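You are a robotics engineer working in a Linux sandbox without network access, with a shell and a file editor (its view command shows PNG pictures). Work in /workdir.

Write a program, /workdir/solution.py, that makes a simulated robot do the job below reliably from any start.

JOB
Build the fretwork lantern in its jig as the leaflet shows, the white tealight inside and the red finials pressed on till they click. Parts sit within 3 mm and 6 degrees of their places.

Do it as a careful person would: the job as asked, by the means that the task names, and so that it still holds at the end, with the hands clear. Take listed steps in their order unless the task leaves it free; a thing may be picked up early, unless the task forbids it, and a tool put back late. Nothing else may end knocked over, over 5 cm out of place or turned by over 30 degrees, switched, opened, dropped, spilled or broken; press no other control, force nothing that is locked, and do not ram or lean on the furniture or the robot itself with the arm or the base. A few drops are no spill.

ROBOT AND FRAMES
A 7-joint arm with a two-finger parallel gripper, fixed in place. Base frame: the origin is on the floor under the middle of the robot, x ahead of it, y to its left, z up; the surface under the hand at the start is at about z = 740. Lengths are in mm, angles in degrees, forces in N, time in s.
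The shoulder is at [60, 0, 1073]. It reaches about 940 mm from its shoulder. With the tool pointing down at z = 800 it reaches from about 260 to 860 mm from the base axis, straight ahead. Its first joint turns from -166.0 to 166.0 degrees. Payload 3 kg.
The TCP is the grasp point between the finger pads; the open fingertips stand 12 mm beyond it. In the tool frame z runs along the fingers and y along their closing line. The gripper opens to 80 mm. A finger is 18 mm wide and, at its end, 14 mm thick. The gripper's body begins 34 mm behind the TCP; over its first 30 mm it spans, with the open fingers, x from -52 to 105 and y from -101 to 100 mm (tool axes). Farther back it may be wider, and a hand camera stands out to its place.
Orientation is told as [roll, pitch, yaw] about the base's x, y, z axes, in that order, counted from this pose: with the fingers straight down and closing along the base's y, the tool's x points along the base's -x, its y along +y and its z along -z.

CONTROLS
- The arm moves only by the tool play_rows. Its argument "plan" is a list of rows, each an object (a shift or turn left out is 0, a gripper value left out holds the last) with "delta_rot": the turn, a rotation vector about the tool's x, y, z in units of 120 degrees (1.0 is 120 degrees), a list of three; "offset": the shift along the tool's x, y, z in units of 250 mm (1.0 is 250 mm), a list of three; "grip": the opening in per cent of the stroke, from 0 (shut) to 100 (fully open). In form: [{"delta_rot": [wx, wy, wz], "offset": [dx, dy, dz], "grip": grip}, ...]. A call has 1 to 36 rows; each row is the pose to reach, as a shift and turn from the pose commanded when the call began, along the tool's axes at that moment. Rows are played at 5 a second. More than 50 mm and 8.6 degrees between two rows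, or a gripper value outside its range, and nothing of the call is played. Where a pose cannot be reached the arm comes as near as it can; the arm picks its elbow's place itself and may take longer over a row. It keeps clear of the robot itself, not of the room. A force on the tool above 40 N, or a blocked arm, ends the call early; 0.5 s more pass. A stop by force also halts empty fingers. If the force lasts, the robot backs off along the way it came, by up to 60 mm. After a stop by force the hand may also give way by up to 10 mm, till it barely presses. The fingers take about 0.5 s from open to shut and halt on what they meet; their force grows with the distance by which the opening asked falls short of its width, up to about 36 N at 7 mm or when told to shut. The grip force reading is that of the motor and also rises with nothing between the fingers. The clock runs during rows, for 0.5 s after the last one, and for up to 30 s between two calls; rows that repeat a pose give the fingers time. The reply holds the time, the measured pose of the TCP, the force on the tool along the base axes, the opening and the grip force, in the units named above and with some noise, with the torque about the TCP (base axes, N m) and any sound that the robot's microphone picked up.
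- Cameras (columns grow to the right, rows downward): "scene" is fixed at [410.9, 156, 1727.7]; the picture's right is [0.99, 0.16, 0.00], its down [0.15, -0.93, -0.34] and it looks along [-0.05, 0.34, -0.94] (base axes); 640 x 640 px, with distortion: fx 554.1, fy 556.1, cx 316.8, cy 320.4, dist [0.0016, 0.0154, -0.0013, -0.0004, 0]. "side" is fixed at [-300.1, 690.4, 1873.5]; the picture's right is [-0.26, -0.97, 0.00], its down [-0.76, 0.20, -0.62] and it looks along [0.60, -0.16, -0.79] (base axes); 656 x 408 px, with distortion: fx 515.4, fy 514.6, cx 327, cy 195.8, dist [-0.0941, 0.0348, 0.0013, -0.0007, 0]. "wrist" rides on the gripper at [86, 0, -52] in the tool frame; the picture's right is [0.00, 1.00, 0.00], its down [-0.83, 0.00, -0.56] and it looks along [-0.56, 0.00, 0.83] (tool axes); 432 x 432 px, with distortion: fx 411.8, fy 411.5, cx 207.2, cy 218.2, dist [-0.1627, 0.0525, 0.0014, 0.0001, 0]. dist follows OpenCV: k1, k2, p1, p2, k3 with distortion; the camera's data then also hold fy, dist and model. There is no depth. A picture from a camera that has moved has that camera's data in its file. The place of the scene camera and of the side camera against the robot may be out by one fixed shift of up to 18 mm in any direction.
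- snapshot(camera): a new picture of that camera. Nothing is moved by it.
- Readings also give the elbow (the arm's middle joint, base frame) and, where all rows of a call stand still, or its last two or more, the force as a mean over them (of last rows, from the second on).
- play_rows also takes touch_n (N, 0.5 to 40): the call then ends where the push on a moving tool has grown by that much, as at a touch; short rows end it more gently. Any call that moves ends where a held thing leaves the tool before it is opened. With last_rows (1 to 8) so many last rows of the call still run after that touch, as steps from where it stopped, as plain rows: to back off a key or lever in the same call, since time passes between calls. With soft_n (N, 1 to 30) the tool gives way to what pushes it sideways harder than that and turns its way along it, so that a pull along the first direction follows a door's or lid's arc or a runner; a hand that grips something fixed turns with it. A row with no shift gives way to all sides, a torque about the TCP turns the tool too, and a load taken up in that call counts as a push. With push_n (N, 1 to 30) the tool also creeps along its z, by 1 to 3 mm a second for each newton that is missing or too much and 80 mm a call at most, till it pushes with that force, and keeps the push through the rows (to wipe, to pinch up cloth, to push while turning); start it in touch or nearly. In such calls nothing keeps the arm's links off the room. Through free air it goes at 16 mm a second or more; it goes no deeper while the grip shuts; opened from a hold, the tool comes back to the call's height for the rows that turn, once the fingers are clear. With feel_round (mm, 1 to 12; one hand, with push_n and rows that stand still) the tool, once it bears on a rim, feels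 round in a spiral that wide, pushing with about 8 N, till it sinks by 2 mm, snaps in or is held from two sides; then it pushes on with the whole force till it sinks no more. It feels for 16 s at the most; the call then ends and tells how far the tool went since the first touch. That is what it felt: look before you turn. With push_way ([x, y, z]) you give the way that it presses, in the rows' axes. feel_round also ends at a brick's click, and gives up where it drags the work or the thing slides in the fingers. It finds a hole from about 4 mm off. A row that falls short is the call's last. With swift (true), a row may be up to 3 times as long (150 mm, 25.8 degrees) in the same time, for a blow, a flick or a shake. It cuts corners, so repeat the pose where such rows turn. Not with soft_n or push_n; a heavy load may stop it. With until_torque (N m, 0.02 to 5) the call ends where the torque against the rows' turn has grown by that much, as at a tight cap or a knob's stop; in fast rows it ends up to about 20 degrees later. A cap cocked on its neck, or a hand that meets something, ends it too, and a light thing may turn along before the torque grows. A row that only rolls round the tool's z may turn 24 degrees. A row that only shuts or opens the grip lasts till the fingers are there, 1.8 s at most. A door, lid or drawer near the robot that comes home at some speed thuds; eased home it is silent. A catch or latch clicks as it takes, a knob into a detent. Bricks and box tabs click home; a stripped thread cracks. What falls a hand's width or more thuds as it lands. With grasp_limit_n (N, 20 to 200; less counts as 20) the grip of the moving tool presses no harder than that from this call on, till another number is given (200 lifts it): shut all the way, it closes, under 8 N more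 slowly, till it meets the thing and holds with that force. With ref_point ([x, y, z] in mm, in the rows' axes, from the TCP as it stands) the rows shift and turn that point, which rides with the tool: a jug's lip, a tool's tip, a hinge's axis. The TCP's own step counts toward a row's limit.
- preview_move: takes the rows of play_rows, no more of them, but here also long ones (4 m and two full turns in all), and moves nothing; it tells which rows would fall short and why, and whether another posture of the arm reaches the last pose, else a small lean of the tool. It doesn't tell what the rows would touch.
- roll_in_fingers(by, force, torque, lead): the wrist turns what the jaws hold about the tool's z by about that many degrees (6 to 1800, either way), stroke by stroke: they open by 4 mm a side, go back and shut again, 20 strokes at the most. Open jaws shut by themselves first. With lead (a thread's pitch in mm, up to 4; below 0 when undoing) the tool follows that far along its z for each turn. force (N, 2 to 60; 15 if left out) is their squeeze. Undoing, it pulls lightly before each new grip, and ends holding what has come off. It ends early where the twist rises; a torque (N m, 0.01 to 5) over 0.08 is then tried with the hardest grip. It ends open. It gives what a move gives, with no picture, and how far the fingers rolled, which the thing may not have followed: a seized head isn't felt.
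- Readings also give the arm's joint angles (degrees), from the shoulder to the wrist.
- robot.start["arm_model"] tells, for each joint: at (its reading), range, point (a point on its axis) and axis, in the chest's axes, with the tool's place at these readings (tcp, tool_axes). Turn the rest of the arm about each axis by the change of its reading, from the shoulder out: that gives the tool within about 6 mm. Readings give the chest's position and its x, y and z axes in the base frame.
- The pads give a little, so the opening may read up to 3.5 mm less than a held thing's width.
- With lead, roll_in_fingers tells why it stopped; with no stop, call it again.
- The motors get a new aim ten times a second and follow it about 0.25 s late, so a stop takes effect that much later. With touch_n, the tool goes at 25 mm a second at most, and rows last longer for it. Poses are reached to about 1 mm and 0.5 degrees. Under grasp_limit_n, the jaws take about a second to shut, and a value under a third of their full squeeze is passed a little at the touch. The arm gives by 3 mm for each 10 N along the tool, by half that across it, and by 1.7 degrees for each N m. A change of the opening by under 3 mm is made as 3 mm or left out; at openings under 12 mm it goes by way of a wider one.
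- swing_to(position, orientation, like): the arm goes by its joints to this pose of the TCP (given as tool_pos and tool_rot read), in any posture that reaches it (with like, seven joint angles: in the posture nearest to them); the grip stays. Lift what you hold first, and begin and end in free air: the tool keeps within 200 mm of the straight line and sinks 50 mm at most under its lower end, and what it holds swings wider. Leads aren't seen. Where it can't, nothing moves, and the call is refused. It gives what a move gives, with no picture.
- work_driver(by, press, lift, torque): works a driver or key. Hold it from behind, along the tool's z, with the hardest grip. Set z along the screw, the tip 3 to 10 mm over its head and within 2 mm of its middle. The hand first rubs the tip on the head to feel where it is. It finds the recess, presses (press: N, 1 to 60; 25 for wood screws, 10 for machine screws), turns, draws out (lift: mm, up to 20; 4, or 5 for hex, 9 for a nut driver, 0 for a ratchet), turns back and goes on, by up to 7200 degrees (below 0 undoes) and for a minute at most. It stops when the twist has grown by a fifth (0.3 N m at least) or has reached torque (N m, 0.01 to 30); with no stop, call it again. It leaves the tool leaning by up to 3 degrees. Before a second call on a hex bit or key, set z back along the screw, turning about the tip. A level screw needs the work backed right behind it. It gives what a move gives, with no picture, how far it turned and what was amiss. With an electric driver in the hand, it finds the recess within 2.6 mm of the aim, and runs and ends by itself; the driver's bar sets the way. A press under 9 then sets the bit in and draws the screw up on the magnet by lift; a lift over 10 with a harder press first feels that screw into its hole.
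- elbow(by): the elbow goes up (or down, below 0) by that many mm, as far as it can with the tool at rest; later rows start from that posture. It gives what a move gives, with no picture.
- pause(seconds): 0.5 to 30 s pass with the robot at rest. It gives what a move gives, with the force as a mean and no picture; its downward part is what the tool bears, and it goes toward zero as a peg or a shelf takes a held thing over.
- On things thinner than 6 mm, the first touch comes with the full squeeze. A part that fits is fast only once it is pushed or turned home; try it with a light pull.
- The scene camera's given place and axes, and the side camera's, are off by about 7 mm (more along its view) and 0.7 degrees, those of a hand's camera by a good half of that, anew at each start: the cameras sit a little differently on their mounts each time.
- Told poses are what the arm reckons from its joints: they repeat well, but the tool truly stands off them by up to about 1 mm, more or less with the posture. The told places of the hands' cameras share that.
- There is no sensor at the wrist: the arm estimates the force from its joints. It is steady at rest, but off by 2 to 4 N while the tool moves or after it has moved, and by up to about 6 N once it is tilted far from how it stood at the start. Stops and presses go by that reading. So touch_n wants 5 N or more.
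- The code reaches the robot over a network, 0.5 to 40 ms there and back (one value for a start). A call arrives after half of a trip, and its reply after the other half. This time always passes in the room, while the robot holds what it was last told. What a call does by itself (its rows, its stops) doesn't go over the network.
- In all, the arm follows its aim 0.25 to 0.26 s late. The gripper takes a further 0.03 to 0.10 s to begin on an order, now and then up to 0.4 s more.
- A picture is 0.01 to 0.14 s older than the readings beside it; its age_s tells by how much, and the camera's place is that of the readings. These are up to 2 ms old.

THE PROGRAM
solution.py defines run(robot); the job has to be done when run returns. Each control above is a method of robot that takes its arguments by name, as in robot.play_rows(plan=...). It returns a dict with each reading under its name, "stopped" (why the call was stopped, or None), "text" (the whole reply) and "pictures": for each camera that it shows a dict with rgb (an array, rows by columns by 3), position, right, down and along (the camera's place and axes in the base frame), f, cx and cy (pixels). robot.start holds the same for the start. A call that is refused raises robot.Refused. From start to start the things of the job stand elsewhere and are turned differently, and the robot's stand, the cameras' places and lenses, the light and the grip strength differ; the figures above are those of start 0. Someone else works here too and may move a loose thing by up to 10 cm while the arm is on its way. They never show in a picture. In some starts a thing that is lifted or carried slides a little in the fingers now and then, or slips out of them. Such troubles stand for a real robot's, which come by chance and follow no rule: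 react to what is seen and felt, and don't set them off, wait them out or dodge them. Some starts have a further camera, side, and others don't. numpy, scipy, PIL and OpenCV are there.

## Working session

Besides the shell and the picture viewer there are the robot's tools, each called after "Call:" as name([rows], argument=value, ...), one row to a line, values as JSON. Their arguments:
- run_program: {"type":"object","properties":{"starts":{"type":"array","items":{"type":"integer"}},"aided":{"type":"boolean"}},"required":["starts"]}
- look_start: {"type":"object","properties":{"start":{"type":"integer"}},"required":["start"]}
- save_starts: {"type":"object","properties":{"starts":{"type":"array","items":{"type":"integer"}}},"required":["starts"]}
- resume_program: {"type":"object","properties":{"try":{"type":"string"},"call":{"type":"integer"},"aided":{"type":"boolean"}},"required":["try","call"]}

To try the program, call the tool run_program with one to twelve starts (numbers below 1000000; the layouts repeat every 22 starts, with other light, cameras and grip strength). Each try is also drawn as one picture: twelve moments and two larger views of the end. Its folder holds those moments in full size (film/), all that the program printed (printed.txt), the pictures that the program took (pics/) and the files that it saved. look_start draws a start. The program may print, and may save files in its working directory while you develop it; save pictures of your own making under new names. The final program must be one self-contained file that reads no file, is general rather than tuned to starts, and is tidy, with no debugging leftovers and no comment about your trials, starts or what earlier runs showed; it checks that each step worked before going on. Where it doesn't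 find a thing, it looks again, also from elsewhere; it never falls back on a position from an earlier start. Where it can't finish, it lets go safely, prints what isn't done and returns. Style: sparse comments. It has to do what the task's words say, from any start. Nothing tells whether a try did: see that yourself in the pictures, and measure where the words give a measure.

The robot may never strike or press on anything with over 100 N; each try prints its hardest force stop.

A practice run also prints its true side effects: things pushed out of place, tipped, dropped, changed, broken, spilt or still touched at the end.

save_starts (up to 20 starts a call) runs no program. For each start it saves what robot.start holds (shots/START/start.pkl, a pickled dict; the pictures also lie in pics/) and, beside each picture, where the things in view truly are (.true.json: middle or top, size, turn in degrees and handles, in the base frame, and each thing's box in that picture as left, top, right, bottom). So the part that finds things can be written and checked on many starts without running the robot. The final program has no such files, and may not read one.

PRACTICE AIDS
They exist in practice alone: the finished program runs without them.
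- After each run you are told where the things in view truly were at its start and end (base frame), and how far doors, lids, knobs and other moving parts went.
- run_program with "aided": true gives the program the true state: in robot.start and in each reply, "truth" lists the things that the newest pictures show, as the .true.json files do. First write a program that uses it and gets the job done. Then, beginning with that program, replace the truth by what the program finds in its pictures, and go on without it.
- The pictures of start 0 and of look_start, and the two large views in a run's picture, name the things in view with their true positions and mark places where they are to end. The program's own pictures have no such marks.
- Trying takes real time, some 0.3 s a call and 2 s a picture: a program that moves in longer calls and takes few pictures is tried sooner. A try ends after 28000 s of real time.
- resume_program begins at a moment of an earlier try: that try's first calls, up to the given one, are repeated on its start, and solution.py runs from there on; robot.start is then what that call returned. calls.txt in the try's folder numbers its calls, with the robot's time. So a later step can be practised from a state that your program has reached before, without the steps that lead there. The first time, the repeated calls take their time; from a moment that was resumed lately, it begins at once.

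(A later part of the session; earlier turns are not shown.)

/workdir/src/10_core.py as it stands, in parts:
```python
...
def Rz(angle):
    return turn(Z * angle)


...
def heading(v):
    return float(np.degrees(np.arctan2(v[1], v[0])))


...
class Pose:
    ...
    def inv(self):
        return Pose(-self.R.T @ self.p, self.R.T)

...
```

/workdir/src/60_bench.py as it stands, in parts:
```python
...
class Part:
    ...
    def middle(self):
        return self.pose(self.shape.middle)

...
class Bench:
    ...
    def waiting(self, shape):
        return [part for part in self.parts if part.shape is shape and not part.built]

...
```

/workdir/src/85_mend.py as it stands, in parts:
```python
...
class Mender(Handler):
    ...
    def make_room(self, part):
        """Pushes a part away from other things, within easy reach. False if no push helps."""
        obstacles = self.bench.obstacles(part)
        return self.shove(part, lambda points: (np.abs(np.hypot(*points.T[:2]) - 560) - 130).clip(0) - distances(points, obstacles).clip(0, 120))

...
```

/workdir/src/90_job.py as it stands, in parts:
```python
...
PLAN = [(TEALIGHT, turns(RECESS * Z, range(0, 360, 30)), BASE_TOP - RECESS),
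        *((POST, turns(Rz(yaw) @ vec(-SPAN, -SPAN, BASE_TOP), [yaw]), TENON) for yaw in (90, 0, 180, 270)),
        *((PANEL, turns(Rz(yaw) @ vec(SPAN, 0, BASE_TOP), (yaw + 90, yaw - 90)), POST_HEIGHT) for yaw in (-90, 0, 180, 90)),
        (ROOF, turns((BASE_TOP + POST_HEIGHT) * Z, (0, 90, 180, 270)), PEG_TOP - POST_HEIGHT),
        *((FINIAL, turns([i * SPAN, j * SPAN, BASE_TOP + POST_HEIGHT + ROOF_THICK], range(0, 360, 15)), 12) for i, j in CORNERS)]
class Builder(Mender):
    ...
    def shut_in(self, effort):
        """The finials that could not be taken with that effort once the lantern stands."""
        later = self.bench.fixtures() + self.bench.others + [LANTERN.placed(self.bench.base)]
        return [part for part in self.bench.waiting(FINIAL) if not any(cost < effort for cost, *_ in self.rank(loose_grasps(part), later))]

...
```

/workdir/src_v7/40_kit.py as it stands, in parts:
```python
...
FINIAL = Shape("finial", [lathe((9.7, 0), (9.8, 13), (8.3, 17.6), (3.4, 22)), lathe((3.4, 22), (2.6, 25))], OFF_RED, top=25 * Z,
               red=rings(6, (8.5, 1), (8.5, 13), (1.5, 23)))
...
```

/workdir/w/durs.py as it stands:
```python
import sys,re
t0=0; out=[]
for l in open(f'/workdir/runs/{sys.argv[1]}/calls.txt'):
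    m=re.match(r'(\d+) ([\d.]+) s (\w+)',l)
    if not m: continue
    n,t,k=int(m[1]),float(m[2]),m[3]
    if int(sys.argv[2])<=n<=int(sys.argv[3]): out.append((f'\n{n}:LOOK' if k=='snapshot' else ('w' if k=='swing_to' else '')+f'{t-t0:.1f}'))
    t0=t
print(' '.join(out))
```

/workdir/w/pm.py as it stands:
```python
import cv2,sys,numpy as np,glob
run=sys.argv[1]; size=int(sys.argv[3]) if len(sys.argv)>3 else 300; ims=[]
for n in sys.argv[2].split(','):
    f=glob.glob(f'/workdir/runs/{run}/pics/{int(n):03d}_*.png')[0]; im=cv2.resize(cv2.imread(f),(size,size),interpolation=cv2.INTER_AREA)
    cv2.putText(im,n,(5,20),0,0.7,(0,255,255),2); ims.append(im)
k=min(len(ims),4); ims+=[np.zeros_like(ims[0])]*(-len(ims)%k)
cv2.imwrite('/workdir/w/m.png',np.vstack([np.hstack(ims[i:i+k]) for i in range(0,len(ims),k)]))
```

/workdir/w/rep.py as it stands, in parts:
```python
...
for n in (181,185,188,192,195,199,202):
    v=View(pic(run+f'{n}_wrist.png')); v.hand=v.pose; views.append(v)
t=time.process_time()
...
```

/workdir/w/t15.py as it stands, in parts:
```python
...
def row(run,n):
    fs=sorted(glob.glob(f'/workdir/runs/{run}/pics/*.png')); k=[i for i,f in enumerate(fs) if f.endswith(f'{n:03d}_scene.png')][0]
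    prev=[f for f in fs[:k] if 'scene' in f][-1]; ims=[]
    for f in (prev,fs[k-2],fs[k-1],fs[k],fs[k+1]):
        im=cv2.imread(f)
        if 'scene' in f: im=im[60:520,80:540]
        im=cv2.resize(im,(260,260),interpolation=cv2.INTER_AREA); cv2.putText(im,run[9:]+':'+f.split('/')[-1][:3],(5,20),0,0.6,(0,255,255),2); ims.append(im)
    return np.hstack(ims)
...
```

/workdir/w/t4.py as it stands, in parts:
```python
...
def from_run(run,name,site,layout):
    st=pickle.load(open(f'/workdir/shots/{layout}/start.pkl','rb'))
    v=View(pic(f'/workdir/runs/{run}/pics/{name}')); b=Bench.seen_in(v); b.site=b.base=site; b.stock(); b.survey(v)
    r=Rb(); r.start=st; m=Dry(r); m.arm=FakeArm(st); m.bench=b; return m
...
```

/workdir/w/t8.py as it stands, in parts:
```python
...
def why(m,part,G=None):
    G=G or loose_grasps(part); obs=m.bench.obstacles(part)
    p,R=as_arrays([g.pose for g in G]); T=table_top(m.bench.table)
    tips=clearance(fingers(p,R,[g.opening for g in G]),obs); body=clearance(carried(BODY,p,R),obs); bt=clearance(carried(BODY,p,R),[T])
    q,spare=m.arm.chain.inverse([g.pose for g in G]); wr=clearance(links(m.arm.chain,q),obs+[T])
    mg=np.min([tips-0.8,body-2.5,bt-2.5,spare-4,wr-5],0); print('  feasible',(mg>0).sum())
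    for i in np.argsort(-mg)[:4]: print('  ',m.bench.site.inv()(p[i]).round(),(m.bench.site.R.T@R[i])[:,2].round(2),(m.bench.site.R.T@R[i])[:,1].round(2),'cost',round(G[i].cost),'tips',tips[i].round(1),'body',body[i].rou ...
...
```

Call:
run_program(starts=[112,113,114,115,116,117,118,119,121,122,123,128])

```text
start 112: the program ran to its end; ended at 700 s after 461 calls; force stops 0; side effects: none; picture: runs/038_start112/film.png
truly, at the start (base frame, mm): white tealight middle [711.0, -270.0, 748.0], turned 115.0 degrees; lantern roof middle [517.0, -303.0, 755.0], turned 109.0 degrees; grooved post middle [581.0, 60.0, 815.0], turned -90.0 degrees; fretwork panel middle [581.0, 180.0, 794.0], turned -90.0 degrees; grooved post middle [637.0, 60.0, 815.0], turned 0.0 degrees; fretwork panel middle [637.0, 180.0, 794.0], turned -90.0 degrees; grooved post middle [693.0, 60.0, 815.0], turned 0.0 degrees; fretwork panel middle [693.0, 180.0, 794.0], turned -90.0 degrees; grooved post middle [749.0, 60.0, 815.0], turned -90.0 degrees; fretwork panel middle [749.0, 180.0, 794.0], turned -90.0 degrees; red finial middle [558.0, -35.0, 750.0], turned -146.0 degrees; red finial middle [760.0, -366.0, 750.0], turned 37.0 degrees; red finial middle [569.0, -442.0, 750.0], turned 141.0 degrees; red finial middle [744.0, -429.0, 750.0], turned -165.0 degrees; lantern base middle [665.0, -110.0, 751.0], turned -90.0 degrees
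truly, at the end (base frame, mm): white tealight middle [666.0, -110.0, 763.0], turned 132.0 degrees; lantern roof middle [665.0, -110.0, 877.0], turned 90.0 degrees; grooved post middle [617.0, -62.0, 815.0], turned -90.0 degrees; fretwork panel middle [666.0, -62.0, 812.0], turned 180.0 degrees; grooved post middle [713.0, -62.0, 814.0], turned 180.0 degrees; fretwork panel middle [617.0, -110.0, 812.0], turned -90.0 degrees; grooved post middle [617.0, -158.0, 814.0], turned 0.0 degrees; fretwork panel middle [713.0, -110.0, 812.0], turned -90.0 degrees; grooved post middle [713.0, -158.0, 815.0], turned 90.0 degrees; fretwork panel middle [666.0, -158.0, 812.0], turned 180.0 degrees; red finial middle [617.0, -158.0, 885.0], turned -167.0 degrees; red finial middle [713.0, -62.0, 885.0], turned 87.0 degrees; red finial middle [713.0, -158.0, 885.0], turned -90.0 degrees; red finial middle [617.0, -62.0, 885.0], turned 109.0 degrees

start 113: the program ran to its end; ended at 689 s after 466 calls; force stops 1, the hardest at 49 N; side effects: none; picture: runs/038_start113/film.png
truly, at the start (base frame, mm): white tealight middle [867.0, -153.0, 748.0], turned -66.0 degrees; lantern roof middle [678.0, -156.0, 755.0], turned -176.0 degrees; grooved post middle [581.0, 260.0, 815.0], turned -90.0 degrees; fretwork panel middle [581.0, 380.0, 794.0], turned -90.0 degrees; grooved post middle [637.0, 260.0, 815.0], turned 0.0 degrees; fretwork panel middle [637.0, 380.0, 794.0], turned -90.0 degrees; grooved post middle [693.0, 260.0, 815.0], turned 0.0 degrees; fretwork panel middle [693.0, 380.0, 794.0], turned -90.0 degrees; grooved post middle [749.0, 260.0, 815.0], turned -90.0 degrees; fretwork panel middle [749.0, 380.0, 794.0], turned -90.0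 degrees; red finial middle [787.0, -228.0, 750.0], turned 71.0 degrees; red finial middle [522.0, 11.0, 750.0], turned -43.0 degrees; red finial middle [837.0, -256.0, 750.0], turned -172.0 degrees; red finial middle [645.0, -11.0, 750.0], turned -148.0 degrees; long pine arm middle [675.0, -370.0, 751.0], turned 0.0 degrees; short pine arm middle [675.0, -450.0, 751.0], turned 0.0 degrees
truly, at the end (base frame, mm): white tealight middle [665.0, 89.0, 763.0], turned -61.0 degrees; lantern roof middle [665.0, 90.0, 877.0], turned 180.0 degrees; grooved post middle [617.0, 138.0, 814.0], turned -89.0 degrees; fretwork panel middle [666.0, 138.0, 812.0], turned 180.0 degrees; grooved post middle [713.0, 138.0, 814.0], turned -180.0 degrees; fretwork panel middle [617.0, 89.0, 812.0], turned -90.0 degrees; grooved post middle [617.0, 41.0, 814.0], turned 0.0 degrees; fretwork panel middle [713.0, 90.0, 812.0], turned -90.0 degrees; grooved post middle [713.0, 42.0, 814.0], turned 90.0 degrees; fretwork panel middle [666.0, 42.0, 812.0], turned -180.0 degrees; red finial middle [617.0, 41.0, 885.0], turned -92.0 degrees; red finial middle [617.0, 138.0, 885.0], turned 103.0 degrees; red finial middle [713.0, 42.0, 885.0], turned -59.0 degrees; red finial middle [713.0, 138.0, 885.0], turned -89.0 degrees

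start 114: the program ran to its end; ended at 1825 s after 740 calls; force stops 0; side effects: none; picture: runs/038_start114/film.png
truly, at the start (base frame, mm): white tealight middle [769.0, 214.0, 748.0], turned -75.0 degrees; lantern roof middle [495.0, 238.0, 755.0], turned 104.0 degrees; grooved post middle [368.0, 524.0, 815.0], turned -45.0 degrees; fretwork panel middle [284.0, 609.0, 794.0], turned -45.0 degrees; grooved post middle [408.0, 564.0, 815.0], turned 45.0 degrees; fretwork panel middle [323.0, 648.0, 794.0], turned -45.0 degrees; grooved post middle [448.0, 603.0, 815.0], turned 45.0 degrees; fretwork panel middle [363.0, 688.0, 794.0], turned -45.0 degrees; grooved post middle [487.0, 643.0, 815.0], turned -45.0 degrees; fretwork panel middle [402.0, 728.0, 794.0], turned -45.0 degrees; red finial middle [671.0, 306.0, 750.0], turned -50.0 degrees; red finial middle [536.0, 619.0, 750.0], turned -150.0 degrees; red finial middle [713.0, 434.0, 750.0], turned -147.0 degrees; red finial middle [844.0, 280.0, 750.0], turned -110.0 degrees
truly, at the end (base frame, mm): white tealight middle [549.0, 464.0, 763.0], turned -48.0 degrees; lantern roof middle [548.0, 464.0, 877.0], turned 135.0 degrees; grooved post middle [480.0, 463.0, 814.0], turned -45.0 degrees; fretwork panel middle [514.0, 497.0, 812.0], turned -135.0 degrees; grooved post middle [548.0, 532.0, 815.0], turned -135.0 degrees; fretwork panel middle [514.0, 429.0, 812.0], turned -45.0 degrees; grooved post middle [548.0, 395.0, 815.0], turned 45.0 degrees; fretwork panel middle [582.0, 497.0, 812.0], turned -45.0 degrees; grooved post middle [616.0, 464.0, 814.0], turned 135.0 degrees; fretwork panel middle [582.0, 430.0, 812.0], turned -134.0 degrees; red finial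 middle [548.0, 395.0, 885.0], turned -47.0 degrees; red finial middle [536.0, 619.0, 750.0], turned -150.0 degrees; red finial middle [548.0, 532.0, 885.0], turned 132.0 degrees; red finial middle [616.0, 464.0, 885.0], turned -43.0 degrees
Stopped: no finial can be taken. Not built in: finial.

start 115: the program ran to its end; ended at 720 s after 468 calls; force stops 0; side effects: none; picture: runs/038_start115/film.png
truly, at the start (base frame, mm): white tealight middle [699.0, -334.0, 748.0], turned -98.0 degrees; lantern roof middle [512.0, 23.0, 755.0], turned 29.0 degrees; grooved post middle [631.0, 160.0, 815.0], turned -90.0 degrees; fretwork panel middle [631.0, 280.0, 794.0], turned -90.0 degrees; grooved post middle [687.0, 160.0, 815.0], turned 0.0 degrees; fretwork panel middle [687.0, 280.0, 794.0], turned -90.0 degrees; grooved post middle [743.0, 160.0, 815.0], turned 0.0 degrees; fretwork panel middle [743.0, 280.0, 794.0], turned -90.0 degrees; grooved post middle [799.0, 160.0, 815.0], turned -90.0 degrees; fretwork panel middle [799.0, 280.0, 794.0], turned -90.0 degrees; red finial middle [804.0, -240.0, 750.0], turned 24.0 degrees; red finial middle [822.0, 103.0, 750.0], turned 177.0 degrees; red finial middle [690.0, -110.0, 750.0], turned -10.0 degrees; red finial middle [889.0, -278.0, 750.0], turned -57.0 degrees
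truly, at the end (base frame, mm): white tealight middle [715.0, -10.0, 763.0], turned -80.0 degrees; lantern roof middle [715.0, -10.0, 877.0], turned 0.0 degrees; grooved post middle [668.0, 38.0, 815.0], turned -90.0 degrees; fretwork panel middle [716.0, 38.0, 812.0], turned 180.0 degrees; grooved post middle [764.0, 38.0, 814.0], turned 179.0 degrees; fretwork panel middle [667.0, -9.0, 812.0], turned -90.0 degrees; grooved post middle [667.0, -58.0, 814.0], turned 0.0 degrees; fretwork panel middle [764.0, -10.0, 812.0], turned -90.0 degrees; grooved post middle [763.0, -58.0, 815.0], turned 91.0 degrees; fretwork panel middle [716.0, -58.0, 812.0], turned -180.0 degrees; red finial middle [668.0, 38.0, 885.0], turned 70.0 degrees; red finial middle [667.0, -58.0, 885.0], turned -166.0 degrees; red finial middle [763.0, -58.0, 885.0], turned -68.0 degrees; red finial middle [764.0, 38.0, 885.0], turned 87.0 degrees

start 116: the program ran to its end; ended at 715 s after 475 calls; force stops 0; side effects: none; picture: runs/038_start116/film.png
truly, at the start (base frame, mm): white tealight middle [888.0, -290.0, 748.0], turned -87.0 degrees; lantern roof middle [535.0, -259.0, 755.0], turned -57.0 degrees; grooved post middle [581.0, 210.0, 815.0], turned -90.0 degrees; fretwork panel middle [581.0, 330.0, 794.0], turned -90.0 degrees; grooved post middle [637.0, 210.0, 815.0], turned 0.0 degrees; fretwork panel middle [637.0, 330.0, 794.0], turned -90.0 degrees; grooved post middle [693.0, 210.0, 815.0], turned 0.0 degrees; fretwork panel middle [693.0, 330.0, 794.0], turned -90.0 degrees; grooved post middle [749.0, 210.0, 815.0], turned -90.0 degrees; fretwork panel middle [749.0, 330.0, 794.0], turned -90.0 degrees; red finial middle [763.0,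 -104.0, 750.0], turned -139.0 degrees; red finial middle [658.0, -95.0, 750.0], turned -161.0 degrees; red finial middle [721.0, -277.0, 750.0], turned 145.0 degrees; red finial middle [606.0, -75.0, 750.0], turned 91.0 degrees
truly, at the end (base frame, mm): white tealight middle [666.0, 40.0, 763.0], turned 100.0 degrees; lantern roof middle [666.0, 40.0, 877.0], turned 0.0 degrees; grooved post middle [618.0, 88.0, 815.0], turned -90.0 degrees; fretwork panel middle [666.0, 88.0, 812.0], turned 180.0 degrees; grooved post middle [714.0, 88.0, 814.0], turned -180.0 degrees; fretwork panel middle [617.0, 40.0, 812.0], turned -90.0 degrees; grooved post middle [618.0, -8.0, 814.0], turned 0.0 degrees; fretwork panel middle [713.0, 40.0, 812.0], turned -90.0 degrees; grooved post middle [714.0, -8.0, 815.0], turned 91.0 degrees; fretwork panel middle [666.0, -8.0, 812.0], turned -180.0 degrees; red finial middle [618.0, 88.0, 885.0], turned 105.0 degrees; red finial middle [714.0, 88.0, 885.0], turned 74.0 degrees; red finial middle [618.0, -8.0, 885.0], turned -96.0 degrees; red finial middle [713.0, -8.0, 885.0], turned -106.0 degrees

start 117: the program ran to its end; ended at 764 s after 509 calls; force stops 0; side effects: none; picture: runs/038_start117/film.png
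truly, at the start (base frame, mm): white tealight middle [702.0, -378.0, 748.0], turned 68.0 degrees; lantern roof middle [430.0, -162.0, 755.0], turned 3.0 degrees; grooved post middle [581.0, 110.0, 815.0], turned -90.0 degrees; fretwork panel middle [581.0, 230.0, 794.0], turned -90.0 degrees; grooved post middle [637.0, 110.0, 815.0], turned 0.0 degrees; fretwork panel middle [637.0, 230.0, 794.0], turned -90.0 degrees; grooved post middle [693.0, 110.0, 815.0], turned 0.0 degrees; fretwork panel middle [693.0, 230.0, 794.0], turned -90.0 degrees; grooved post middle [749.0, 110.0, 815.0], turned -90.0 degrees; fretwork panel middle [749.0, 230.0, 794.0], turned -90.0 degrees; red finial middle [655.0, -224.0, 750.0], turned 65.0 degrees; red finial middle [790.0, 52.0, 750.0], turned 34.0 degrees; red finial middle [539.0, -426.0, 750.0], turned 59.0 degrees; red finial middle [773.0, -141.0, 750.0], turned -12.0 degrees
truly, at the end (base frame, mm): white tealight middle [665.0, -60.0, 763.0], turned 83.0 degrees; lantern roof middle [665.0, -60.0, 877.0], turned 0.0 degrees; grooved post middle [618.0, -12.0, 815.0], turned -90.0 degrees; fretwork panel middle [666.0, -11.0, 812.0], turned 180.0 degrees; grooved post middle [714.0, -12.0, 814.0], turned 180.0 degrees; fretwork panel middle [617.0, -60.0, 812.0], turned -90.0 degrees; grooved post middle [617.0, -108.0, 814.0], turned 0.0 degrees; fretwork panel middle [713.0, -61.0, 812.0], turned -90.0 degrees; grooved post middle [713.0, -108.0, 815.0], turned 90.0 degrees; fretwork panel middle [665.0, -108.0, 812.0], turned 180.0 degrees; red finial middle [714.0, -12.0, 885.0], turned 88.0 degrees; red finial middle [617.0, -108.0, 885.0], turned -151.0 degrees; red finial middle [618.0, -12.0, 885.0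], turned 178.0 degrees; red finial middle [713.0, -108.0, 885.0], turned -73.0 degrees

start 118: the program ran to its end; ended at 1009 s after 621 calls; force stops 0; side effects: none; picture: runs/038_start118/film.png
truly, at the start (base frame, mm): white tealight middle [901.0, -232.0, 748.0], turned 4.0 degrees; lantern roof middle [621.0, -167.0, 755.0], turned -87.0 degrees; grooved post middle [581.0, 210.0, 815.0], turned -90.0 degrees; fretwork panel middle [581.0, 330.0, 794.0], turned -90.0 degrees; grooved post middle [637.0, 210.0, 815.0], turned 0.0 degrees; fretwork panel middle [637.0, 330.0, 794.0], turned -90.0 degrees; grooved post middle [693.0, 210.0, 815.0], turned 0.0 degrees; fretwork panel middle [693.0, 330.0, 794.0], turned -90.0 degrees; grooved post middle [749.0, 210.0, 815.0], turned -90.0 degrees; fretwork panel middle [749.0, 330.0, 794.0], turned -90.0 degrees; red finial middle [752.0, -181.0, 750.0], turned -21.0 degrees; red finial middle [501.0, 48.0, 750.0], turned -92.0 degrees; red finial middle [752.0, -287.0, 750.0], turned 175.0 degrees; red finial middle [525.0, -24.0, 750.0], turned 127.0 degrees
truly, at the end (base frame, mm): white tealight middle [665.0, 40.0, 763.0], turned -170.0 degrees; lantern roof middle [665.0, 39.0, 877.0], turned -90.0 degrees; grooved post middle [617.0, 88.0, 815.0], turned -90.0 degrees; fretwork panel middle [666.0, 88.0, 812.0], turned 180.0 degrees; grooved post middle [713.0, 88.0, 814.0], turned -180.0 degrees; fretwork panel middle [617.0, 40.0, 812.0], turned -90.0 degrees; grooved post middle [617.0, -8.0, 814.0], turned 0.0 degrees; fretwork panel middle [713.0, 39.0, 812.0], turned -90.0 degrees; grooved post middle [713.0, -8.0, 815.0], turned 90.0 degrees; fretwork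 panel middle [665.0, -8.0, 812.0], turned 180.0 degrees; red finial middle [617.0, 88.0, 885.0], turned 141.0 degrees; red finial middle [713.0, 88.0, 885.0], turned 88.0 degrees; red finial middle [617.0, -8.0, 885.0], turned -88.0 degrees; red finial middle [713.0, -8.0, 885.0], turned -108.0 degrees

start 119: the program ran to its end; ended at 905 s after 546 calls; force stops 0; side effects: none; picture: runs/038_start119/film.png
truly, at the start (base frame, mm): white tealight middle [628.0, -409.0, 748.0], turned 151.0 degrees; lantern roof middle [636.0, -275.0, 755.0], turned -7.0 degrees; grooved post middle [581.0, 110.0, 815.0], turned -90.0 degrees; fretwork panel middle [581.0, 230.0, 794.0], turned -90.0 degrees; grooved post middle [637.0, 110.0, 815.0], turned 0.0 degrees; fretwork panel middle [637.0, 230.0, 794.0], turned -90.0 degrees; grooved post middle [693.0, 110.0, 815.0], turned 0.0 degrees; fretwork panel middle [693.0, 230.0, 794.0], turned -90.0 degrees; grooved post middle [749.0, 110.0, 815.0], turned -90.0 degrees; fretwork panel middle [749.0, 230.0, 794.0], turned -90.0 degrees; red finial middle [794.0, -320.0, 750.0], turned 107.0 degrees; red finial middle [790.0, -14.0, 750.0], turned -8.0 degrees; red finial middle [746.0, -197.0, 750.0], turned -164.0 degrees; red finial middle [685.0, -396.0, 750.0], turned -16.0 degrees; lantern base middle [665.0, -60.0, 751.0], turned -90.0 degrees
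truly, at the end (base frame, mm): white tealight middle [665.0, -59.0, 763.0], turned -174.0 degrees; lantern roof middle [665.0, -59.0, 877.0], turned 0.0 degrees; grooved post middle [617.0, -12.0, 815.0], turned -90.0 degrees; fretwork panel middle [665.0, -12.0, 812.0], turned -180.0 degrees; grooved post middle [713.0, -11.0, 814.0], turned -179.0 degrees; fretwork panel middle [617.0, -60.0, 812.0], turned -90.0 degrees; grooved post middle [618.0, -108.0, 814.0], turned 0.0 degrees; fretwork panel middle [713.0, -59.0, 812.0], turned -90.0 degrees; grooved post middle [713.0, -107.0, 815.0], turned 90.0 degrees; fretwork panel middle [666.0, -108.0, 812.0], turned -180.0 degrees; red finial middle [713.0, -11.0, 885.0], turned 89.0 degrees; red finial middle [618.0, -108.0, 885.0], turned -120.0 degrees; red finial middle [713.0, -107.0, 885.0], turned -106.0 degrees; red finial middle [617.0, -12.0, 885.0], turned 85.0 degrees

start 121: the program ran to its end; ended at 626 s after 414 calls; force stops 0; side effects: none; picture: runs/038_start121/film.png
truly, at the start (base frame, mm): white tealight middle [786.0, -40.0, 748.0], turned 177.0 degrees; lantern roof middle [535.0, -36.0, 755.0], turned 123.0 degrees; grooved post middle [581.0, 310.0, 815.0], turned -90.0 degrees; fretwork panel middle [581.0, 430.0, 794.0], turned -90.0 degrees; grooved post middle [637.0, 310.0, 815.0], turned 0.0 degrees; fretwork panel middle [637.0, 430.0, 794.0], turned -90.0 degrees; grooved post middle [693.0, 310.0, 815.0], turned 0.0 degrees; fretwork panel middle [693.0, 430.0, 794.0], turned -90.0 degrees; grooved post middle [749.0, 310.0, 815.0], turned -90.0 degrees; fretwork panel middle [749.0, 430.0, 794.0], turned -90.0 degrees; red finial middle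 [539.0, 235.0, 750.0], turned 150.0 degrees; red finial middle [698.0, -131.0, 750.0], turned 62.0 degrees; red finial middle [838.0, -239.0, 750.0], turned -148.0 degrees; red finial middle [714.0, -61.0, 750.0], turned -40.0 degrees; lantern base middle [665.0, 140.0, 751.0], turned -90.0 degrees
truly, at the end (base frame, mm): white tealight middle [665.0, 140.0, 763.0], turned -173.0 degrees; lantern roof middle [665.0, 139.0, 877.0], turned 179.0 degrees; grooved post middle [617.0, 188.0, 814.0], turned -90.0 degrees; fretwork panel middle [666.0, 188.0, 812.0], turned 180.0 degrees; grooved post middle [713.0, 188.0, 814.0], turned 180.0 degrees; fretwork panel middle [617.0, 140.0, 812.0], turned -90.0 degrees; grooved post middle [617.0, 92.0, 814.0], turned 0.0 degrees; fretwork panel middle [713.0, 140.0, 812.0], turned -90.0 degrees; grooved post middle [713.0, 91.0, 815.0], turned 90.0 degrees; fretwork panel middle [665.0, 92.0, 812.0], turned 0.0 degrees; red finial middle [617.0, 92.0, 885.0], turned -106.0 degrees; red finial middle [713.0, 188.0, 885.0], turned 94.0 degrees; red finial middle [618.0, 188.0, 885.0], turned 122.0 degrees; red finial middle [713.0, 91.0, 885.0], turned -77.0 degrees

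start 122: the program ran to its end; ended at 958 s after 371 calls; force stops 0; side effects: none; picture: runs/038_start122/film.png
truly, at the start (base frame, mm): white tealight middle [636.0, -343.0, 748.0], turned 43.0 degrees; lantern roof middle [489.0, -129.0, 755.0], turned 29.0 degrees; grooved post middle [581.0, 160.0, 815.0], turned -90.0 degrees; fretwork panel middle [581.0, 280.0, 794.0], turned -90.0 degrees; grooved post middle [637.0, 160.0, 815.0], turned 0.0 degrees; fretwork panel middle [637.0, 280.0, 794.0], turned -90.0 degrees; grooved post middle [693.0, 160.0, 815.0], turned 0.0 degrees; fretwork panel middle [693.0, 280.0, 794.0], turned -90.0 degrees; grooved post middle [749.0, 160.0, 815.0], turned -90.0 degrees; fretwork panel middle [749.0, 280.0, 794.0], turned -90.0 degrees; red finial middle [542.0, 31.0, 750.0], turned -147.0 degrees; red finial middle [753.0, -123.0, 750.0], turned 35.0 degrees; red finial middle [761.0, -239.0, 750.0], turned 140.0 degrees; red finial middle [897.0, -275.0, 750.0], turned -90.0 degrees; lantern base middle [665.0, -10.0, 751.0], turned -90.0 degrees
truly, at the end (base frame, mm): white tealight middle [665.0, -10.0, 763.0], turned 59.0 degrees; lantern roof middle [489.0, -129.0, 755.0], turned 29.0 degrees; grooved post middle [581.0, 160.0, 815.0], turned -90.0 degrees; fretwork panel middle [581.0, 280.0, 794.0], turned -90.0 degrees; grooved post middle [637.0, 160.0, 815.0], turned 0.0 degrees; fretwork panel middle [637.0, 280.0, 794.0], turned -90.0 degrees; grooved post middle [693.0, 160.0, 815.0], turned 0.0 degrees; fretwork panel middle [693.0, 280.0, 794.0], turned -90.0 degrees; grooved post middle [749.0, 160.0, 815.0], turned -90.0 degrees; fretwork panel middle [749.0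, 280.0, 794.0], turned -90.0 degrees; red finial middle [542.0, 31.0, 750.0], turned -147.0 degrees; red finial middle [753.0, -123.0, 750.0], turned 35.0 degrees; red finial middle [761.0, -239.0, 750.0], turned 140.0 degrees; red finial middle [897.0, -275.0, 750.0], turned -90.0 degrees
Stopped: no tealight can be taken. Not built in: tealight, post, post, post, post, panel, panel, panel, panel, roof, finial, finial, finial, finial.

start 123: the program ran to its end; ended at 784 s after 501 calls; force stops 0; side effects: none; picture: runs/038_start123/film.png
truly, at the start (base frame, mm): white tealight middle [752.0, -154.0, 748.0], turned 0.0 degrees; lantern roof middle [598.0, -181.0, 755.0], turned 126.0 degrees; grooved post middle [581.0, 210.0, 815.0], turned -90.0 degrees; fretwork panel middle [581.0, 330.0, 794.0], turned -90.0 degrees; grooved post middle [637.0, 210.0, 815.0], turned 0.0 degrees; fretwork panel middle [637.0, 330.0, 794.0], turned -90.0 degrees; grooved post middle [693.0, 210.0, 815.0], turned 0.0 degrees; fretwork panel middle [693.0, 330.0, 794.0], turned -90.0 degrees; grooved post middle [749.0, 210.0, 815.0], turned -90.0 degrees; fretwork panel middle [749.0, 330.0, 794.0], turned -90.0 degrees; red finial middle [564.0, -52.0, 750.0], turned 136.0 degrees; red finial middle [724.0, -229.0, 750.0], turned 15.0 degrees; red finial middle [885.0, -172.0, 750.0], turned 146.0 degrees; red finial middle [786.0, -231.0, 750.0], turned -173.0 degrees; lantern base middle [665.0, 40.0, 751.0], turned -90.0 degrees
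truly, at the end (base frame, mm): white tealight middle [664.0, 40.0, 763.0], turned 7.0 degrees; lantern roof middle [665.0, 41.0, 877.0], turned -180.0 degrees; grooved post middle [617.0, 88.0, 815.0], turned -91.0 degrees; fretwork panel middle [666.0, 89.0, 812.0], turned -180.0 degrees; grooved post middle [713.0, 88.0, 814.0], turned 180.0 degrees; fretwork panel middle [616.0, 40.0, 812.0], turned -90.0 degrees; grooved post middle [617.0, -8.0, 814.0], turned 1.0 degrees; fretwork panel middle [713.0, 40.0, 812.0], turned -90.0 degrees; grooved post middle [713.0, -8.0, 815.0], turned 90.0 degrees; fretwork panel middle [665.0, -8.0, 812.0], turned -180.0 degrees; red finial middle [617.0, 88.0, 885.0], turned 135.0 degrees; red finial middle [713.0, -8.0, 885.0], turned -73.0 degrees; red finial middle [617.0, -8.0, 885.0], turned -152.0 degrees; red finial middle [713.0, 88.0, 885.0], turned 105.0 degrees

start 128: the program ran to its end; ended at 1621 s after 718 calls; force stops 0; side effects: none; picture: runs/038_start128/film.png
truly, at the start (base frame, mm): white tealight middle [798.0, -177.0, 748.0], turned 65.0 degrees; lantern roof middle [412.0, -223.0, 755.0], turned -176.0 degrees; grooved post middle [581.0, 110.0, 815.0], turned -90.0 degrees; fretwork panel middle [581.0, 230.0, 794.0], turned -90.0 degrees; grooved post middle [637.0, 110.0, 815.0], turned 0.0 degrees; fretwork panel middle [637.0, 230.0, 794.0], turned -90.0 degrees; grooved post middle [693.0, 110.0, 815.0], turned 0.0 degrees; fretwork panel middle [693.0, 230.0, 794.0], turned -90.0 degrees; grooved post middle [749.0, 110.0, 815.0], turned -90.0 degrees; fretwork panel middle [749.0, 230.0, 794.0], turned -90.0 degrees; red finial middle [797.0, -455.0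, 750.0], turned -17.0 degrees; red finial middle [648.0, -353.0, 750.0], turned -58.0 degrees; red finial middle [636.0, -222.0, 750.0], turned -108.0 degrees; red finial middle [723.0, -424.0, 750.0], turned -146.0 degrees; lantern base middle [665.0, -60.0, 751.0], turned -90.0 degrees
truly, at the end (base frame, mm): white tealight middle [664.0, -60.0, 763.0], turned 80.0 degrees; lantern roof middle [412.0, -223.0, 755.0], turned -176.0 degrees; grooved post middle [713.0, -12.0, 814.0], turned 180.0 degrees; fretwork panel middle [581.0, 230.0, 794.0], turned -90.0 degrees; grooved post middle [661.0, 162.0, 750.0], turned 92.0 degrees; fretwork panel middle [637.0, 230.0, 794.0], turned -90.0 degrees; grooved post middle [617.0, -108.0, 814.0], turned 0.0 degrees; fretwork panel middle [693.0, 230.0, 794.0], turned -90.0 degrees; grooved post middle [713.0, -108.0, 814.0], turned 90.0 degrees; fretwork panel middle [749.0, 230.0, 794.0], turned -90.0 degrees; red finial middle [797.0, -455.0, 750.0], turned -17.0 degrees; red finial middle [648.0, -353.0, 750.0], turned -58.0 degrees; red finial middle [636.0, -222.0, 750.0], turned -108.0 degrees; red finial middle [723.0, -424.0, 750.0], turned -146.0 degrees
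Stopped: no post can be taken. Not built in: post, panel, panel, panel, panel, roof, finial, finial, finial, finial.
```

```bash
cd /workdir && ls runs/038_start122/pics/*.png | xargs -n1 basename | sed 's/_wrist.png//; s/_scene.png/S/' | tr '\n' ' '; python3 w/durs.py 038_start122 50 130
```

```text
000S 000_side.png 000 005S 010 015 020 024 029 034 039 044 050 055 058 062 065 069S 075 089S 093 096 100 104 107 111 114 118S 121 125 128 132 135 139 142 147S 150 153 157 160 164 167 170 176S 179 182 186 189 192 196 199 204S 207 210 213 217 220 223 226 231S 234 237 240 243 247 250 253 258S 261 264 267 270 274 277 280 285S 288 291 294 297 300 304 307 312S 315 318 321 324 327 330 334 338S 341 344 347 350 353 356 359 364S 367 370 373 376 379 382 385 390S 393 396 399 402 405 408 411 0.9 
51:LOOK w1.1 0.9 
54:LOOK w3.1 0.9 
57:LOOK w3.7 w1.9 0.9 1.1 
62:LOOK 1.2 3.1 1.7 1.1 w2.1 1.9 1.3 0.9 w2.5 0.8 
73:LOOK w4.6 0.8 
76:LOOK w3.5 0.9 
79:LOOK w5.8 0.8 
82:LOOK w6.3 0.9 
85:LOOK w3.1 1.0 
88:LOOK w5.7 0.9 
91:LOOK w1.5 0.9 
94:LOOK w27.0 0.9 
97:LOOK w4.2 0.9 
100:LOOK w3.4 0.9 
103:LOOK w5.7 0.9 
106:LOOK w6.3 0.9 
109:LOOK w3.3 0.8 
112:LOOK w5.8 0.9 
115:LOOK w1.6 0.9 
118:LOOK 6.3 w31.0 1.0 
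122:LOOK w5.3 1.0 
125:LOOK w3.7 0.9 
128:LOOK w6.1 0.9
```

```bash
cd /workdir && python3 w/pm.py 038_start122 69,75,89,93,100,104,111,114 320
```

```text
(no output)
```

View /workdir/w/m.png

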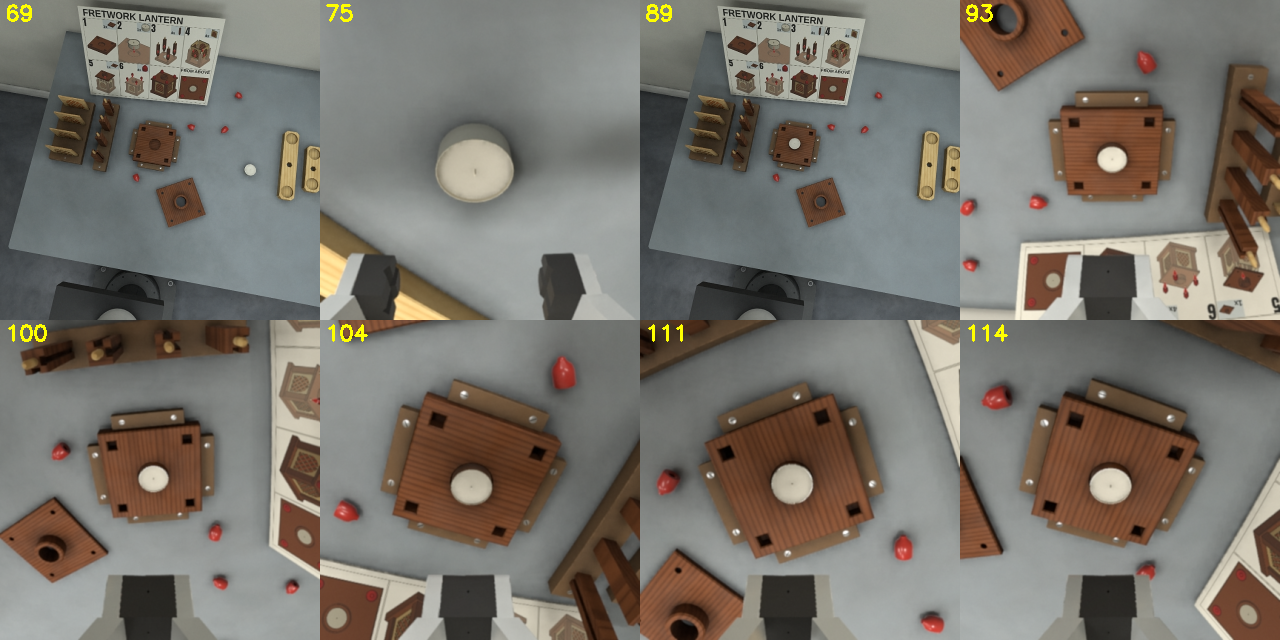

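```bash
cd /workdir && for s in 114 128; do ls runs/038_start$s/pics/*.png | xargs -n1 basename | sed 's/_wrist.png//; s/_scene.png/S/' | tr '\n' ' '; echo; done; python3 w/durs.py 038_start114 50 150; cat > w/t16.py <<'E'
from t8 import *
site=Pose([548.3,463.3,740],Rz(45))
for run in sorted(glob.glob('runs/*_start114')+glob.glob('runs/03*_start92')+glob.glob('runs/03*_start70')+glob.glob('runs/03*_start48')):
    run=run[5:]
    f=sorted(glob.glob(f'runs/{run}/pics/0*_scene.png'))[1].split('/')[-1][:-4]
    m=from_run(run,f,site,4); b=m.bench
    fin=min(b.waiting(FINIAL),key=lambda p:np.linalg.norm(p.middle[:2]-(536,619)))
    print(run,'leaflet',b.leaflet.p.round(1),round(b.leaflet.yaw,1),'finial',site.inv()(fin.middle).round(1),round(heading(fin.pose.R[:,2])),len(b.waiting(FINIAL)),[(site.inv()(o.pose.p).round()[:2],o.half.round()[:2]) for o in b.others])
    print('  shut in',[site.inv()(p.middle).round() for p in m.shut_in(25)],[site.inv()(p.middle).round() for p in m.shut_in(np.inf)])
    why(m,fin)
E
python3 w/t16.py
```

```text
000S 000_side.png 000 004S 009 014 019 023 028 033 038 044 050 055 058 061 065 069S 075 085 095 100S 105 124 129 148 153 169 174 193 198 214 219 239 242S 248 265 270 287 293 311 317 333 337S 341 364 367S 373 385 400 404 414 431 435 456 465 482 485S 488 491 494 497 500 503 507 511S 514 517 520 523 526 529 532 537S 540 543 546 549 552 555 558 563S 566 569 572 575 578 581 584 589S 592 595 598 601 604 607 610 615S 618 621 624 627 630 633 636 641S 644 647 650 653 656 659 662 667S 670 673 676 679 682 685 688 692S 695 698 701 704 707 710 713 718S 721 724 727 730 733 736 739 743S 746 749 752 755 758 761 764 768S 771 774 777 780 783 786 789 
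000S 000_side.png 000 004S 009 014 019 023 028 033 038 043 049 054 057 061 064 068S 073 082 091 096S 101 114S 117 121 125 129 132 136 139 143S 149 172 176 194 198 216 220 232S 235 238 242 246 249 252 255 268S 271 274 277 281 284 287 290 295 311 316 332 338 356 361 381 386 405 410 426 430 447 450S 453 456 459 462 465 469 472 478S 481 484 487 490 493 496 500 505S 508 511 514 517 520 523 526 532S 535 538 541 544 547 550 553 559S 562 565 568 571 574 577 580 586S 589 592 595 598 601 604 607 613S 616 619 622 625 628 631 634 640S 643 646 649 652 655 658 661 667S 670 673 676 679 682 685 688 694S 697 700 703 706 709 712 715 721S 724 727 730 733 736 739 742 747S 750 753 756 759 762 765 768 
w1.2 0.9 
52:LOOK w1.2 0.9 
55:LOOK w3.3 1.0 
58:LOOK w3.7 w2.6 1.6 1.4 
63:LOOK 1.3 3.1 0.8 1.3 1.1 w1.6 1.0 
71:LOOK 0.7 1.9 0.7 0.8 1.5 0.7 1.1 1.3 
80:LOOK 1.0 w2.2 0.9 
84:LOOK w20.0 1.0 1.1 
88:LOOK 1.1 3.1 1.1 1.1 w5.4 0.9 0.7 1.9 0.7 0.7 1.6 0.9 1.1 0.9 1.5 
104:LOOK w14.3 0.9 0.9 
108:LOOK 1.1 3.1 1.1 1.1 w1.5 0.9 0.7 2.0 0.7 1.5 0.9 1.1 1.6 1.3 w2.9 0.9 
125:LOOK w29.1 0.9 0.9 
129:LOOK 1.3 3.1 1.2 1.1 w1.4 1.0 0.7 1.9 0.7 1.5 1.0 1.1 0.9 1.5 
144:LOOK w26.6 0.9 0.9 
148:LOOK 1.2 3.1
032_start70 leaflet [149.9  78.1  -0. ] 0.6 finial [103.7 118.5   9.8] -148 4 [(array([   7., -524.]), array([81., 15.])), (array([   8., -460.]), array([122.,  29.]))]
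  shut in [array([104., 119.,  10.])] [array([104., 119.,  10.])]
  feasible 0
   [105. 118.  18.] [-0.16  0.18 -0.97] [0.32 0.94 0.12] cost 10 tips -0.4 body -1.9 33.5 spare -1.0 wr 40.0
   [106. 118.  18.] [-0.17  0.16 -0.97] [0.24 0.96 0.12] cost 9 tips 0.3 body -0.8 33.5 spare -1.0 wr 40.0
   [103. 106.  16.] [-0.2   0.05 -0.98] [ 0.22  0.98 -0.  ] cost 11 tips 0.3 body -2.1 40.0 spare -1.0 wr 40.0
   [102. 107.  16.] [-0.2   0.06 -0.98] [0.3  0.95 0.  ] cost 13 tips 0.4 body -2.8 40.0 spare -1.0 wr 40.0
035_start92 leaflet [147.1  76.2   0. ] 0.5 finial [103.6 117.7   9.8] -142 4 [(array([   4., -539.]), array([83., 31.])), (array([   5., -459.]), array([123.,  30.])), (array([   5., -619.]), array([104.,  32.])), (array([ 212., -653.]), array([7., 7.])), (array([ 260., -707.]), array([10.,  8.])), (array([ 321., -720.]), array([10.,  8.])), (array([ 394., -760.]), array([ 6., 23.]))]
  shut in [array([104., 118.,  10.])] [array([104., 118.,  10.])]
  feasible 0
   [105. 118.  18.] [-0.18  0.16 -0.97] [0.23 0.97 0.12] cost 10 tips 0.5 body -2.3 33.5 spare -1.0 wr 40.0
   [103. 106.  16.] [-0.2   0.04 -0.98] [0.2  0.98 0.  ] cost 13 tips 0.4 body -3.8 40.0 spare -1.0 wr 39.0
   [105. 118.  18.] [-0.16  0.18 -0.97] [0.31 0.94 0.12] cost 11 tips -0.1 body -3.8 33.5 spare -1.0 wr 40.0
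   [105. 118.  18.] [-0.2   0.04 -0.98] [0.2  0.98 0.  ] cost 7 tips 1.6 body -4.7 40.0 spare -1.0 wr 40.0
038_start114 leaflet [148.4  78.3  -0. ] 0.2 finial [103.2 118.5   9.8] -144 4 [(array([   7., -538.]), array([81., 31.])), (array([  36., -593.]), array([77., 17.])), (array([   7., -458.]), array([121.,  30.]))]
  shut in [array([103., 119.,  10.])] [array([103., 119.,  10.])]
  feasible 0
   [105. 118.  18.] [-0.17  0.17 -0.97] [0.27 0.96 0.12] cost 10 tips -0.4 body -1.4 33.5 spare -1.0 wr 40.0
   [102. 107.  16.] [-0.2   0.05 -0.98] [0.25 0.97 0.  ] cost 13 tips 0.1 body -2.7 40.0 spare -1.0 wr 40.0
   [105. 118.  18.] [-0.15  0.18 -0.97] [0.35 0.93 0.12] cost 11 tips -0.9 body -3.5 33.5 spare -1.0 wr 40.0
   [101. 107.  16.] [-0.2   0.07 -0.98] [0.33 0.94 0.  ] cost 14 tips 0.0 body -3.6 40.0 spare -1.0 wr 40.0
```

```bash
cd /workdir && cat > w/t17.py <<'E'
from t8 import *
site=Pose([548.3,463.3,740],Rz(45))
def setup(run,n):
    f=sorted(glob.glob(f'runs/{run}/pics/0*_scene.png'))[1].split('/')[-1][:-4]
    m=from_run(run,f,site,4); b=m.bench
    for sh,pl,_ in PLAN[:n]:
        p=b.waiting(sh)[-1]; p.pose=site@pl[0]; p.built=True; p.slack=0.5
    return m,b,min(b.waiting(FINIAL),key=lambda p:np.linalg.norm(p.middle[:2]-(536,619)))
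if __name__=='__main__':
  for run in ('038_start114','035_start92'):
    for n in (2,3,5):
        m,b,fin=setup(run,n); print(run,n); why(m,fin); EV.clear(); print('   push',m.make_room(fin),EV)
E
python3 w/t17.py; python3 w/pm.py 038_start114 100,242,485,503 420
```

```text
038_start114 2
  feasible 1
   [105. 118.  17.] [-0.    0.12 -0.99] [-0.01  0.99  0.12] cost 10 tips 0.9 body 12.3 37.9 spare 22.0 wr 26.0
   [105. 118.  17.] [ 0.  0. -1.] [0.16 0.99 0.  ] cost 4 tips 0.8 body 8.1 40.0 spare 20.0 wr 20.0
   [105. 118.  17.] [ 0.  0. -1.] [-0.01  1.    0.  ] cost 6 tips 0.8 body 12.9 40.0 spare 20.0 wr 20.0
   [105. 118.  17.] [ 0.  0. -1.] [0.07 1.   0.  ] cost 5 tips 0.8 body 12.7 40.0 spare 20.0 wr 20.0
   push False []
038_start114 3
  feasible 1
   [105. 118.  17.] [-0.    0.12 -0.99] [-0.01  0.99  0.12] cost 10 tips 0.9 body 12.3 37.9 spare 22.0 wr 29.0
   [105. 118.  17.] [ 0.  0. -1.] [-0.1   0.99  0.  ] cost 8 tips 0.8 body 12.4 40.0 spare 20.0 wr 22.0
   [105. 118.  17.] [ 0.  0. -1.] [0.07 1.   0.  ] cost 5 tips 0.8 body 12.7 40.0 spare 20.0 wr 22.0
   [105. 118.  17.] [ 0.  0. -1.] [0.16 0.99 0.  ] cost 4 tips 0.8 body 9.7 40.0 spare 20.0 wr 22.0
   push False []
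038_start114 5
  feasible 0
   [104. 118.  17.] [ 0.  0. -1.] [-0.19  0.98  0.  ] cost 11 tips 0.2 body 4.2 40.0 spare 20.0 wr 20.0
   [104. 118.  17.] [ 0.  0. -1.] [-0.27  0.96  0.  ] cost 14 tips -0.4 body 7.5 40.0 spare 21.0 wr 20.0
   [104. 118.  17.] [ 0.  0. -1.] [-0.43  0.9   0.  ] cost 22 tips -0.7 body 1.4 40.0 spare 21.0 wr 20.0
   [104. 118.  17.] [ 0.  0. -1.] [-0.35  0.94  0.  ] cost 18 tips -0.7 body 5.7 40.0 spare 21.0 wr 20.0
   push False []
035_start92 2
  feasible 4
   [105. 118.  17.] [ 0.    0.12 -0.99] [0.03 0.99 0.12] cost 8 tips 1.8 body 12.7 37.8 spare 22.0 wr 26.0
   [106. 117.  16.] [ 0.01  0.12 -0.99] [0.12 0.99 0.12] cost 7 tips 1.6 body 12.2 37.8 spare 23.0 wr 24.0
   [105. 118.  17.] [-0.01  0.12 -0.99] [-0.06  0.99  0.12] cost 10 tips 1.3 body 9.1 37.9 spare 21.0 wr 27.0
   [105. 118.  17.] [ 0.02  0.12 -0.99] [0.2  0.97 0.12] cost 8 tips 0.9 body 9.6 37.8 spare 25.0 wr 23.0
   push False []
035_start92 3
  feasible 5
   [105. 118.  17.] [ 0.    0.12 -0.99] [0.03 0.99 0.12] cost 8 tips 1.8 body 12.7 37.8 spare 22.0 wr 29.0
   [106. 117.  16.] [ 0.01  0.12 -0.99] [0.12 0.99 0.12] cost 7 tips 1.6 body 12.2 37.8 spare 23.0 wr 28.0
   [105. 118.  17.] [-0.01  0.12 -0.99] [-0.06  0.99  0.12] cost 10 tips 1.3 body 9.1 37.9 spare 21.0 wr 30.0
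   [105. 118.  18.] [ 0.2   0.13 -0.97] [-0.08  0.99  0.12] cost 11 tips 1.2 body 19.9 31.9 spare 36.0 wr 6.0
   push False []
035_start92 5
  feasible 0
   [105. 118.  17.] [ 0.  0. -1.] [-0.23  0.97  0.  ] cost 11 tips 0.8 body 6.6 40.0 spare 20.0 wr 21.0
   [105. 118.  17.] [ 0.  0. -1.] [-0.14  0.99  0.  ] cost 8 tips 0.8 body 2.4 40.0 spare 20.0 wr 21.0
   [105. 118.  17.] [ 0.  0. -1.] [-0.31  0.95  0.  ] cost 14 tips 0.4 body 5.0 40.0 spare 20.0 wr 20.0
   [105. 118.  17.] [-0.02  0.12 -0.99] [-0.14  0.98  0.12] cost 11 tips 0.3 body 2.4 37.9 spare 19.0 wr 14.0
   push False []
```

View /workdir/w/m.png

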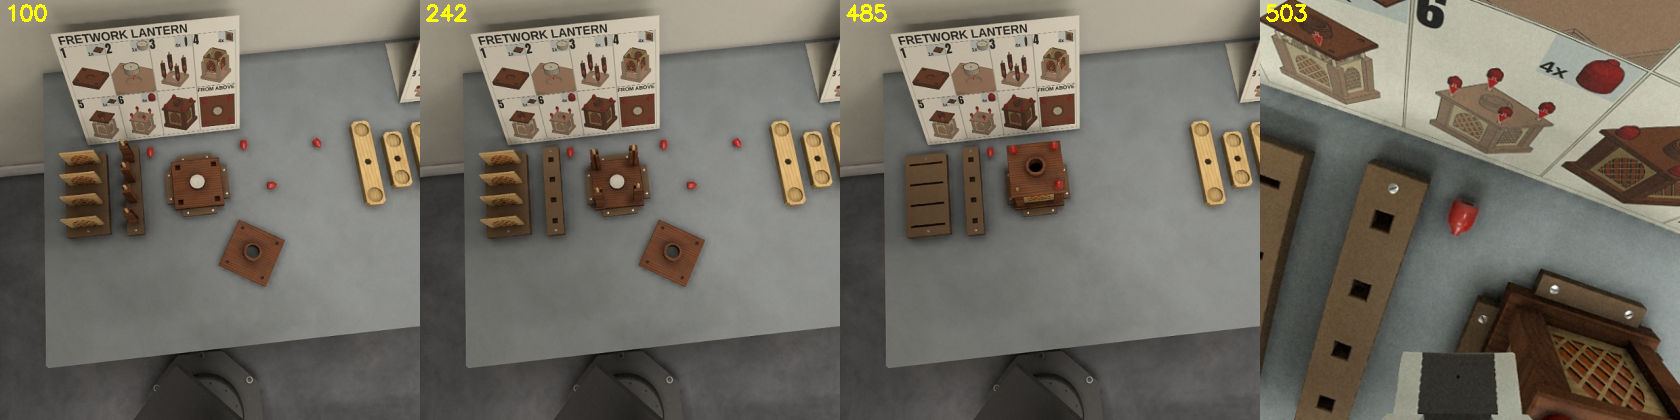

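```bash
cd /workdir && python3 w/durs.py 038_start128 78 100; python3 w/durs.py 038_start128 175 200 | tr '\n' ' '; echo; ls runs/038_start113/pics/*.png | xargs -n1 basename | sed 's/_wrist.png//; s/_scene.png/S/' | tr '\n' ' '; python3 w/pm.py 038_start128 101,114,149,216,220,232,252,450 320
```

```text
w2.3 0.9 
80:LOOK w9.2 1.0 1.1 
84:LOOK 1.1 3.1 1.1 1.1 w2.8 1.9 1.4 0.7 w3.1 0.9 
95:LOOK w4.6 0.9 
98:LOOK w3.5 0.9
w2.1 1.7 0.8 1.9 0.7 1.6 0.9 1.1 1.1 1.4  185:LOOK w7.3 0.9 1.0  189:LOOK 1.3 3.1 1.1 1.2 w3.1 1.9 1.4 0.7 w2.1 0.9  200:LOOK 
000S 000_side.png 000 006S 011 016 021 025 030 035 040 045 051 056 059 063 066 070S 076 086 095 100S 105 128 150 154 172 177 194 199 216 220S 225 244 249 267 272 291 296 313 316S 321 340 343S 348 362 377 381 390 405 409 427 437 451 456 462 483 493 510 
```

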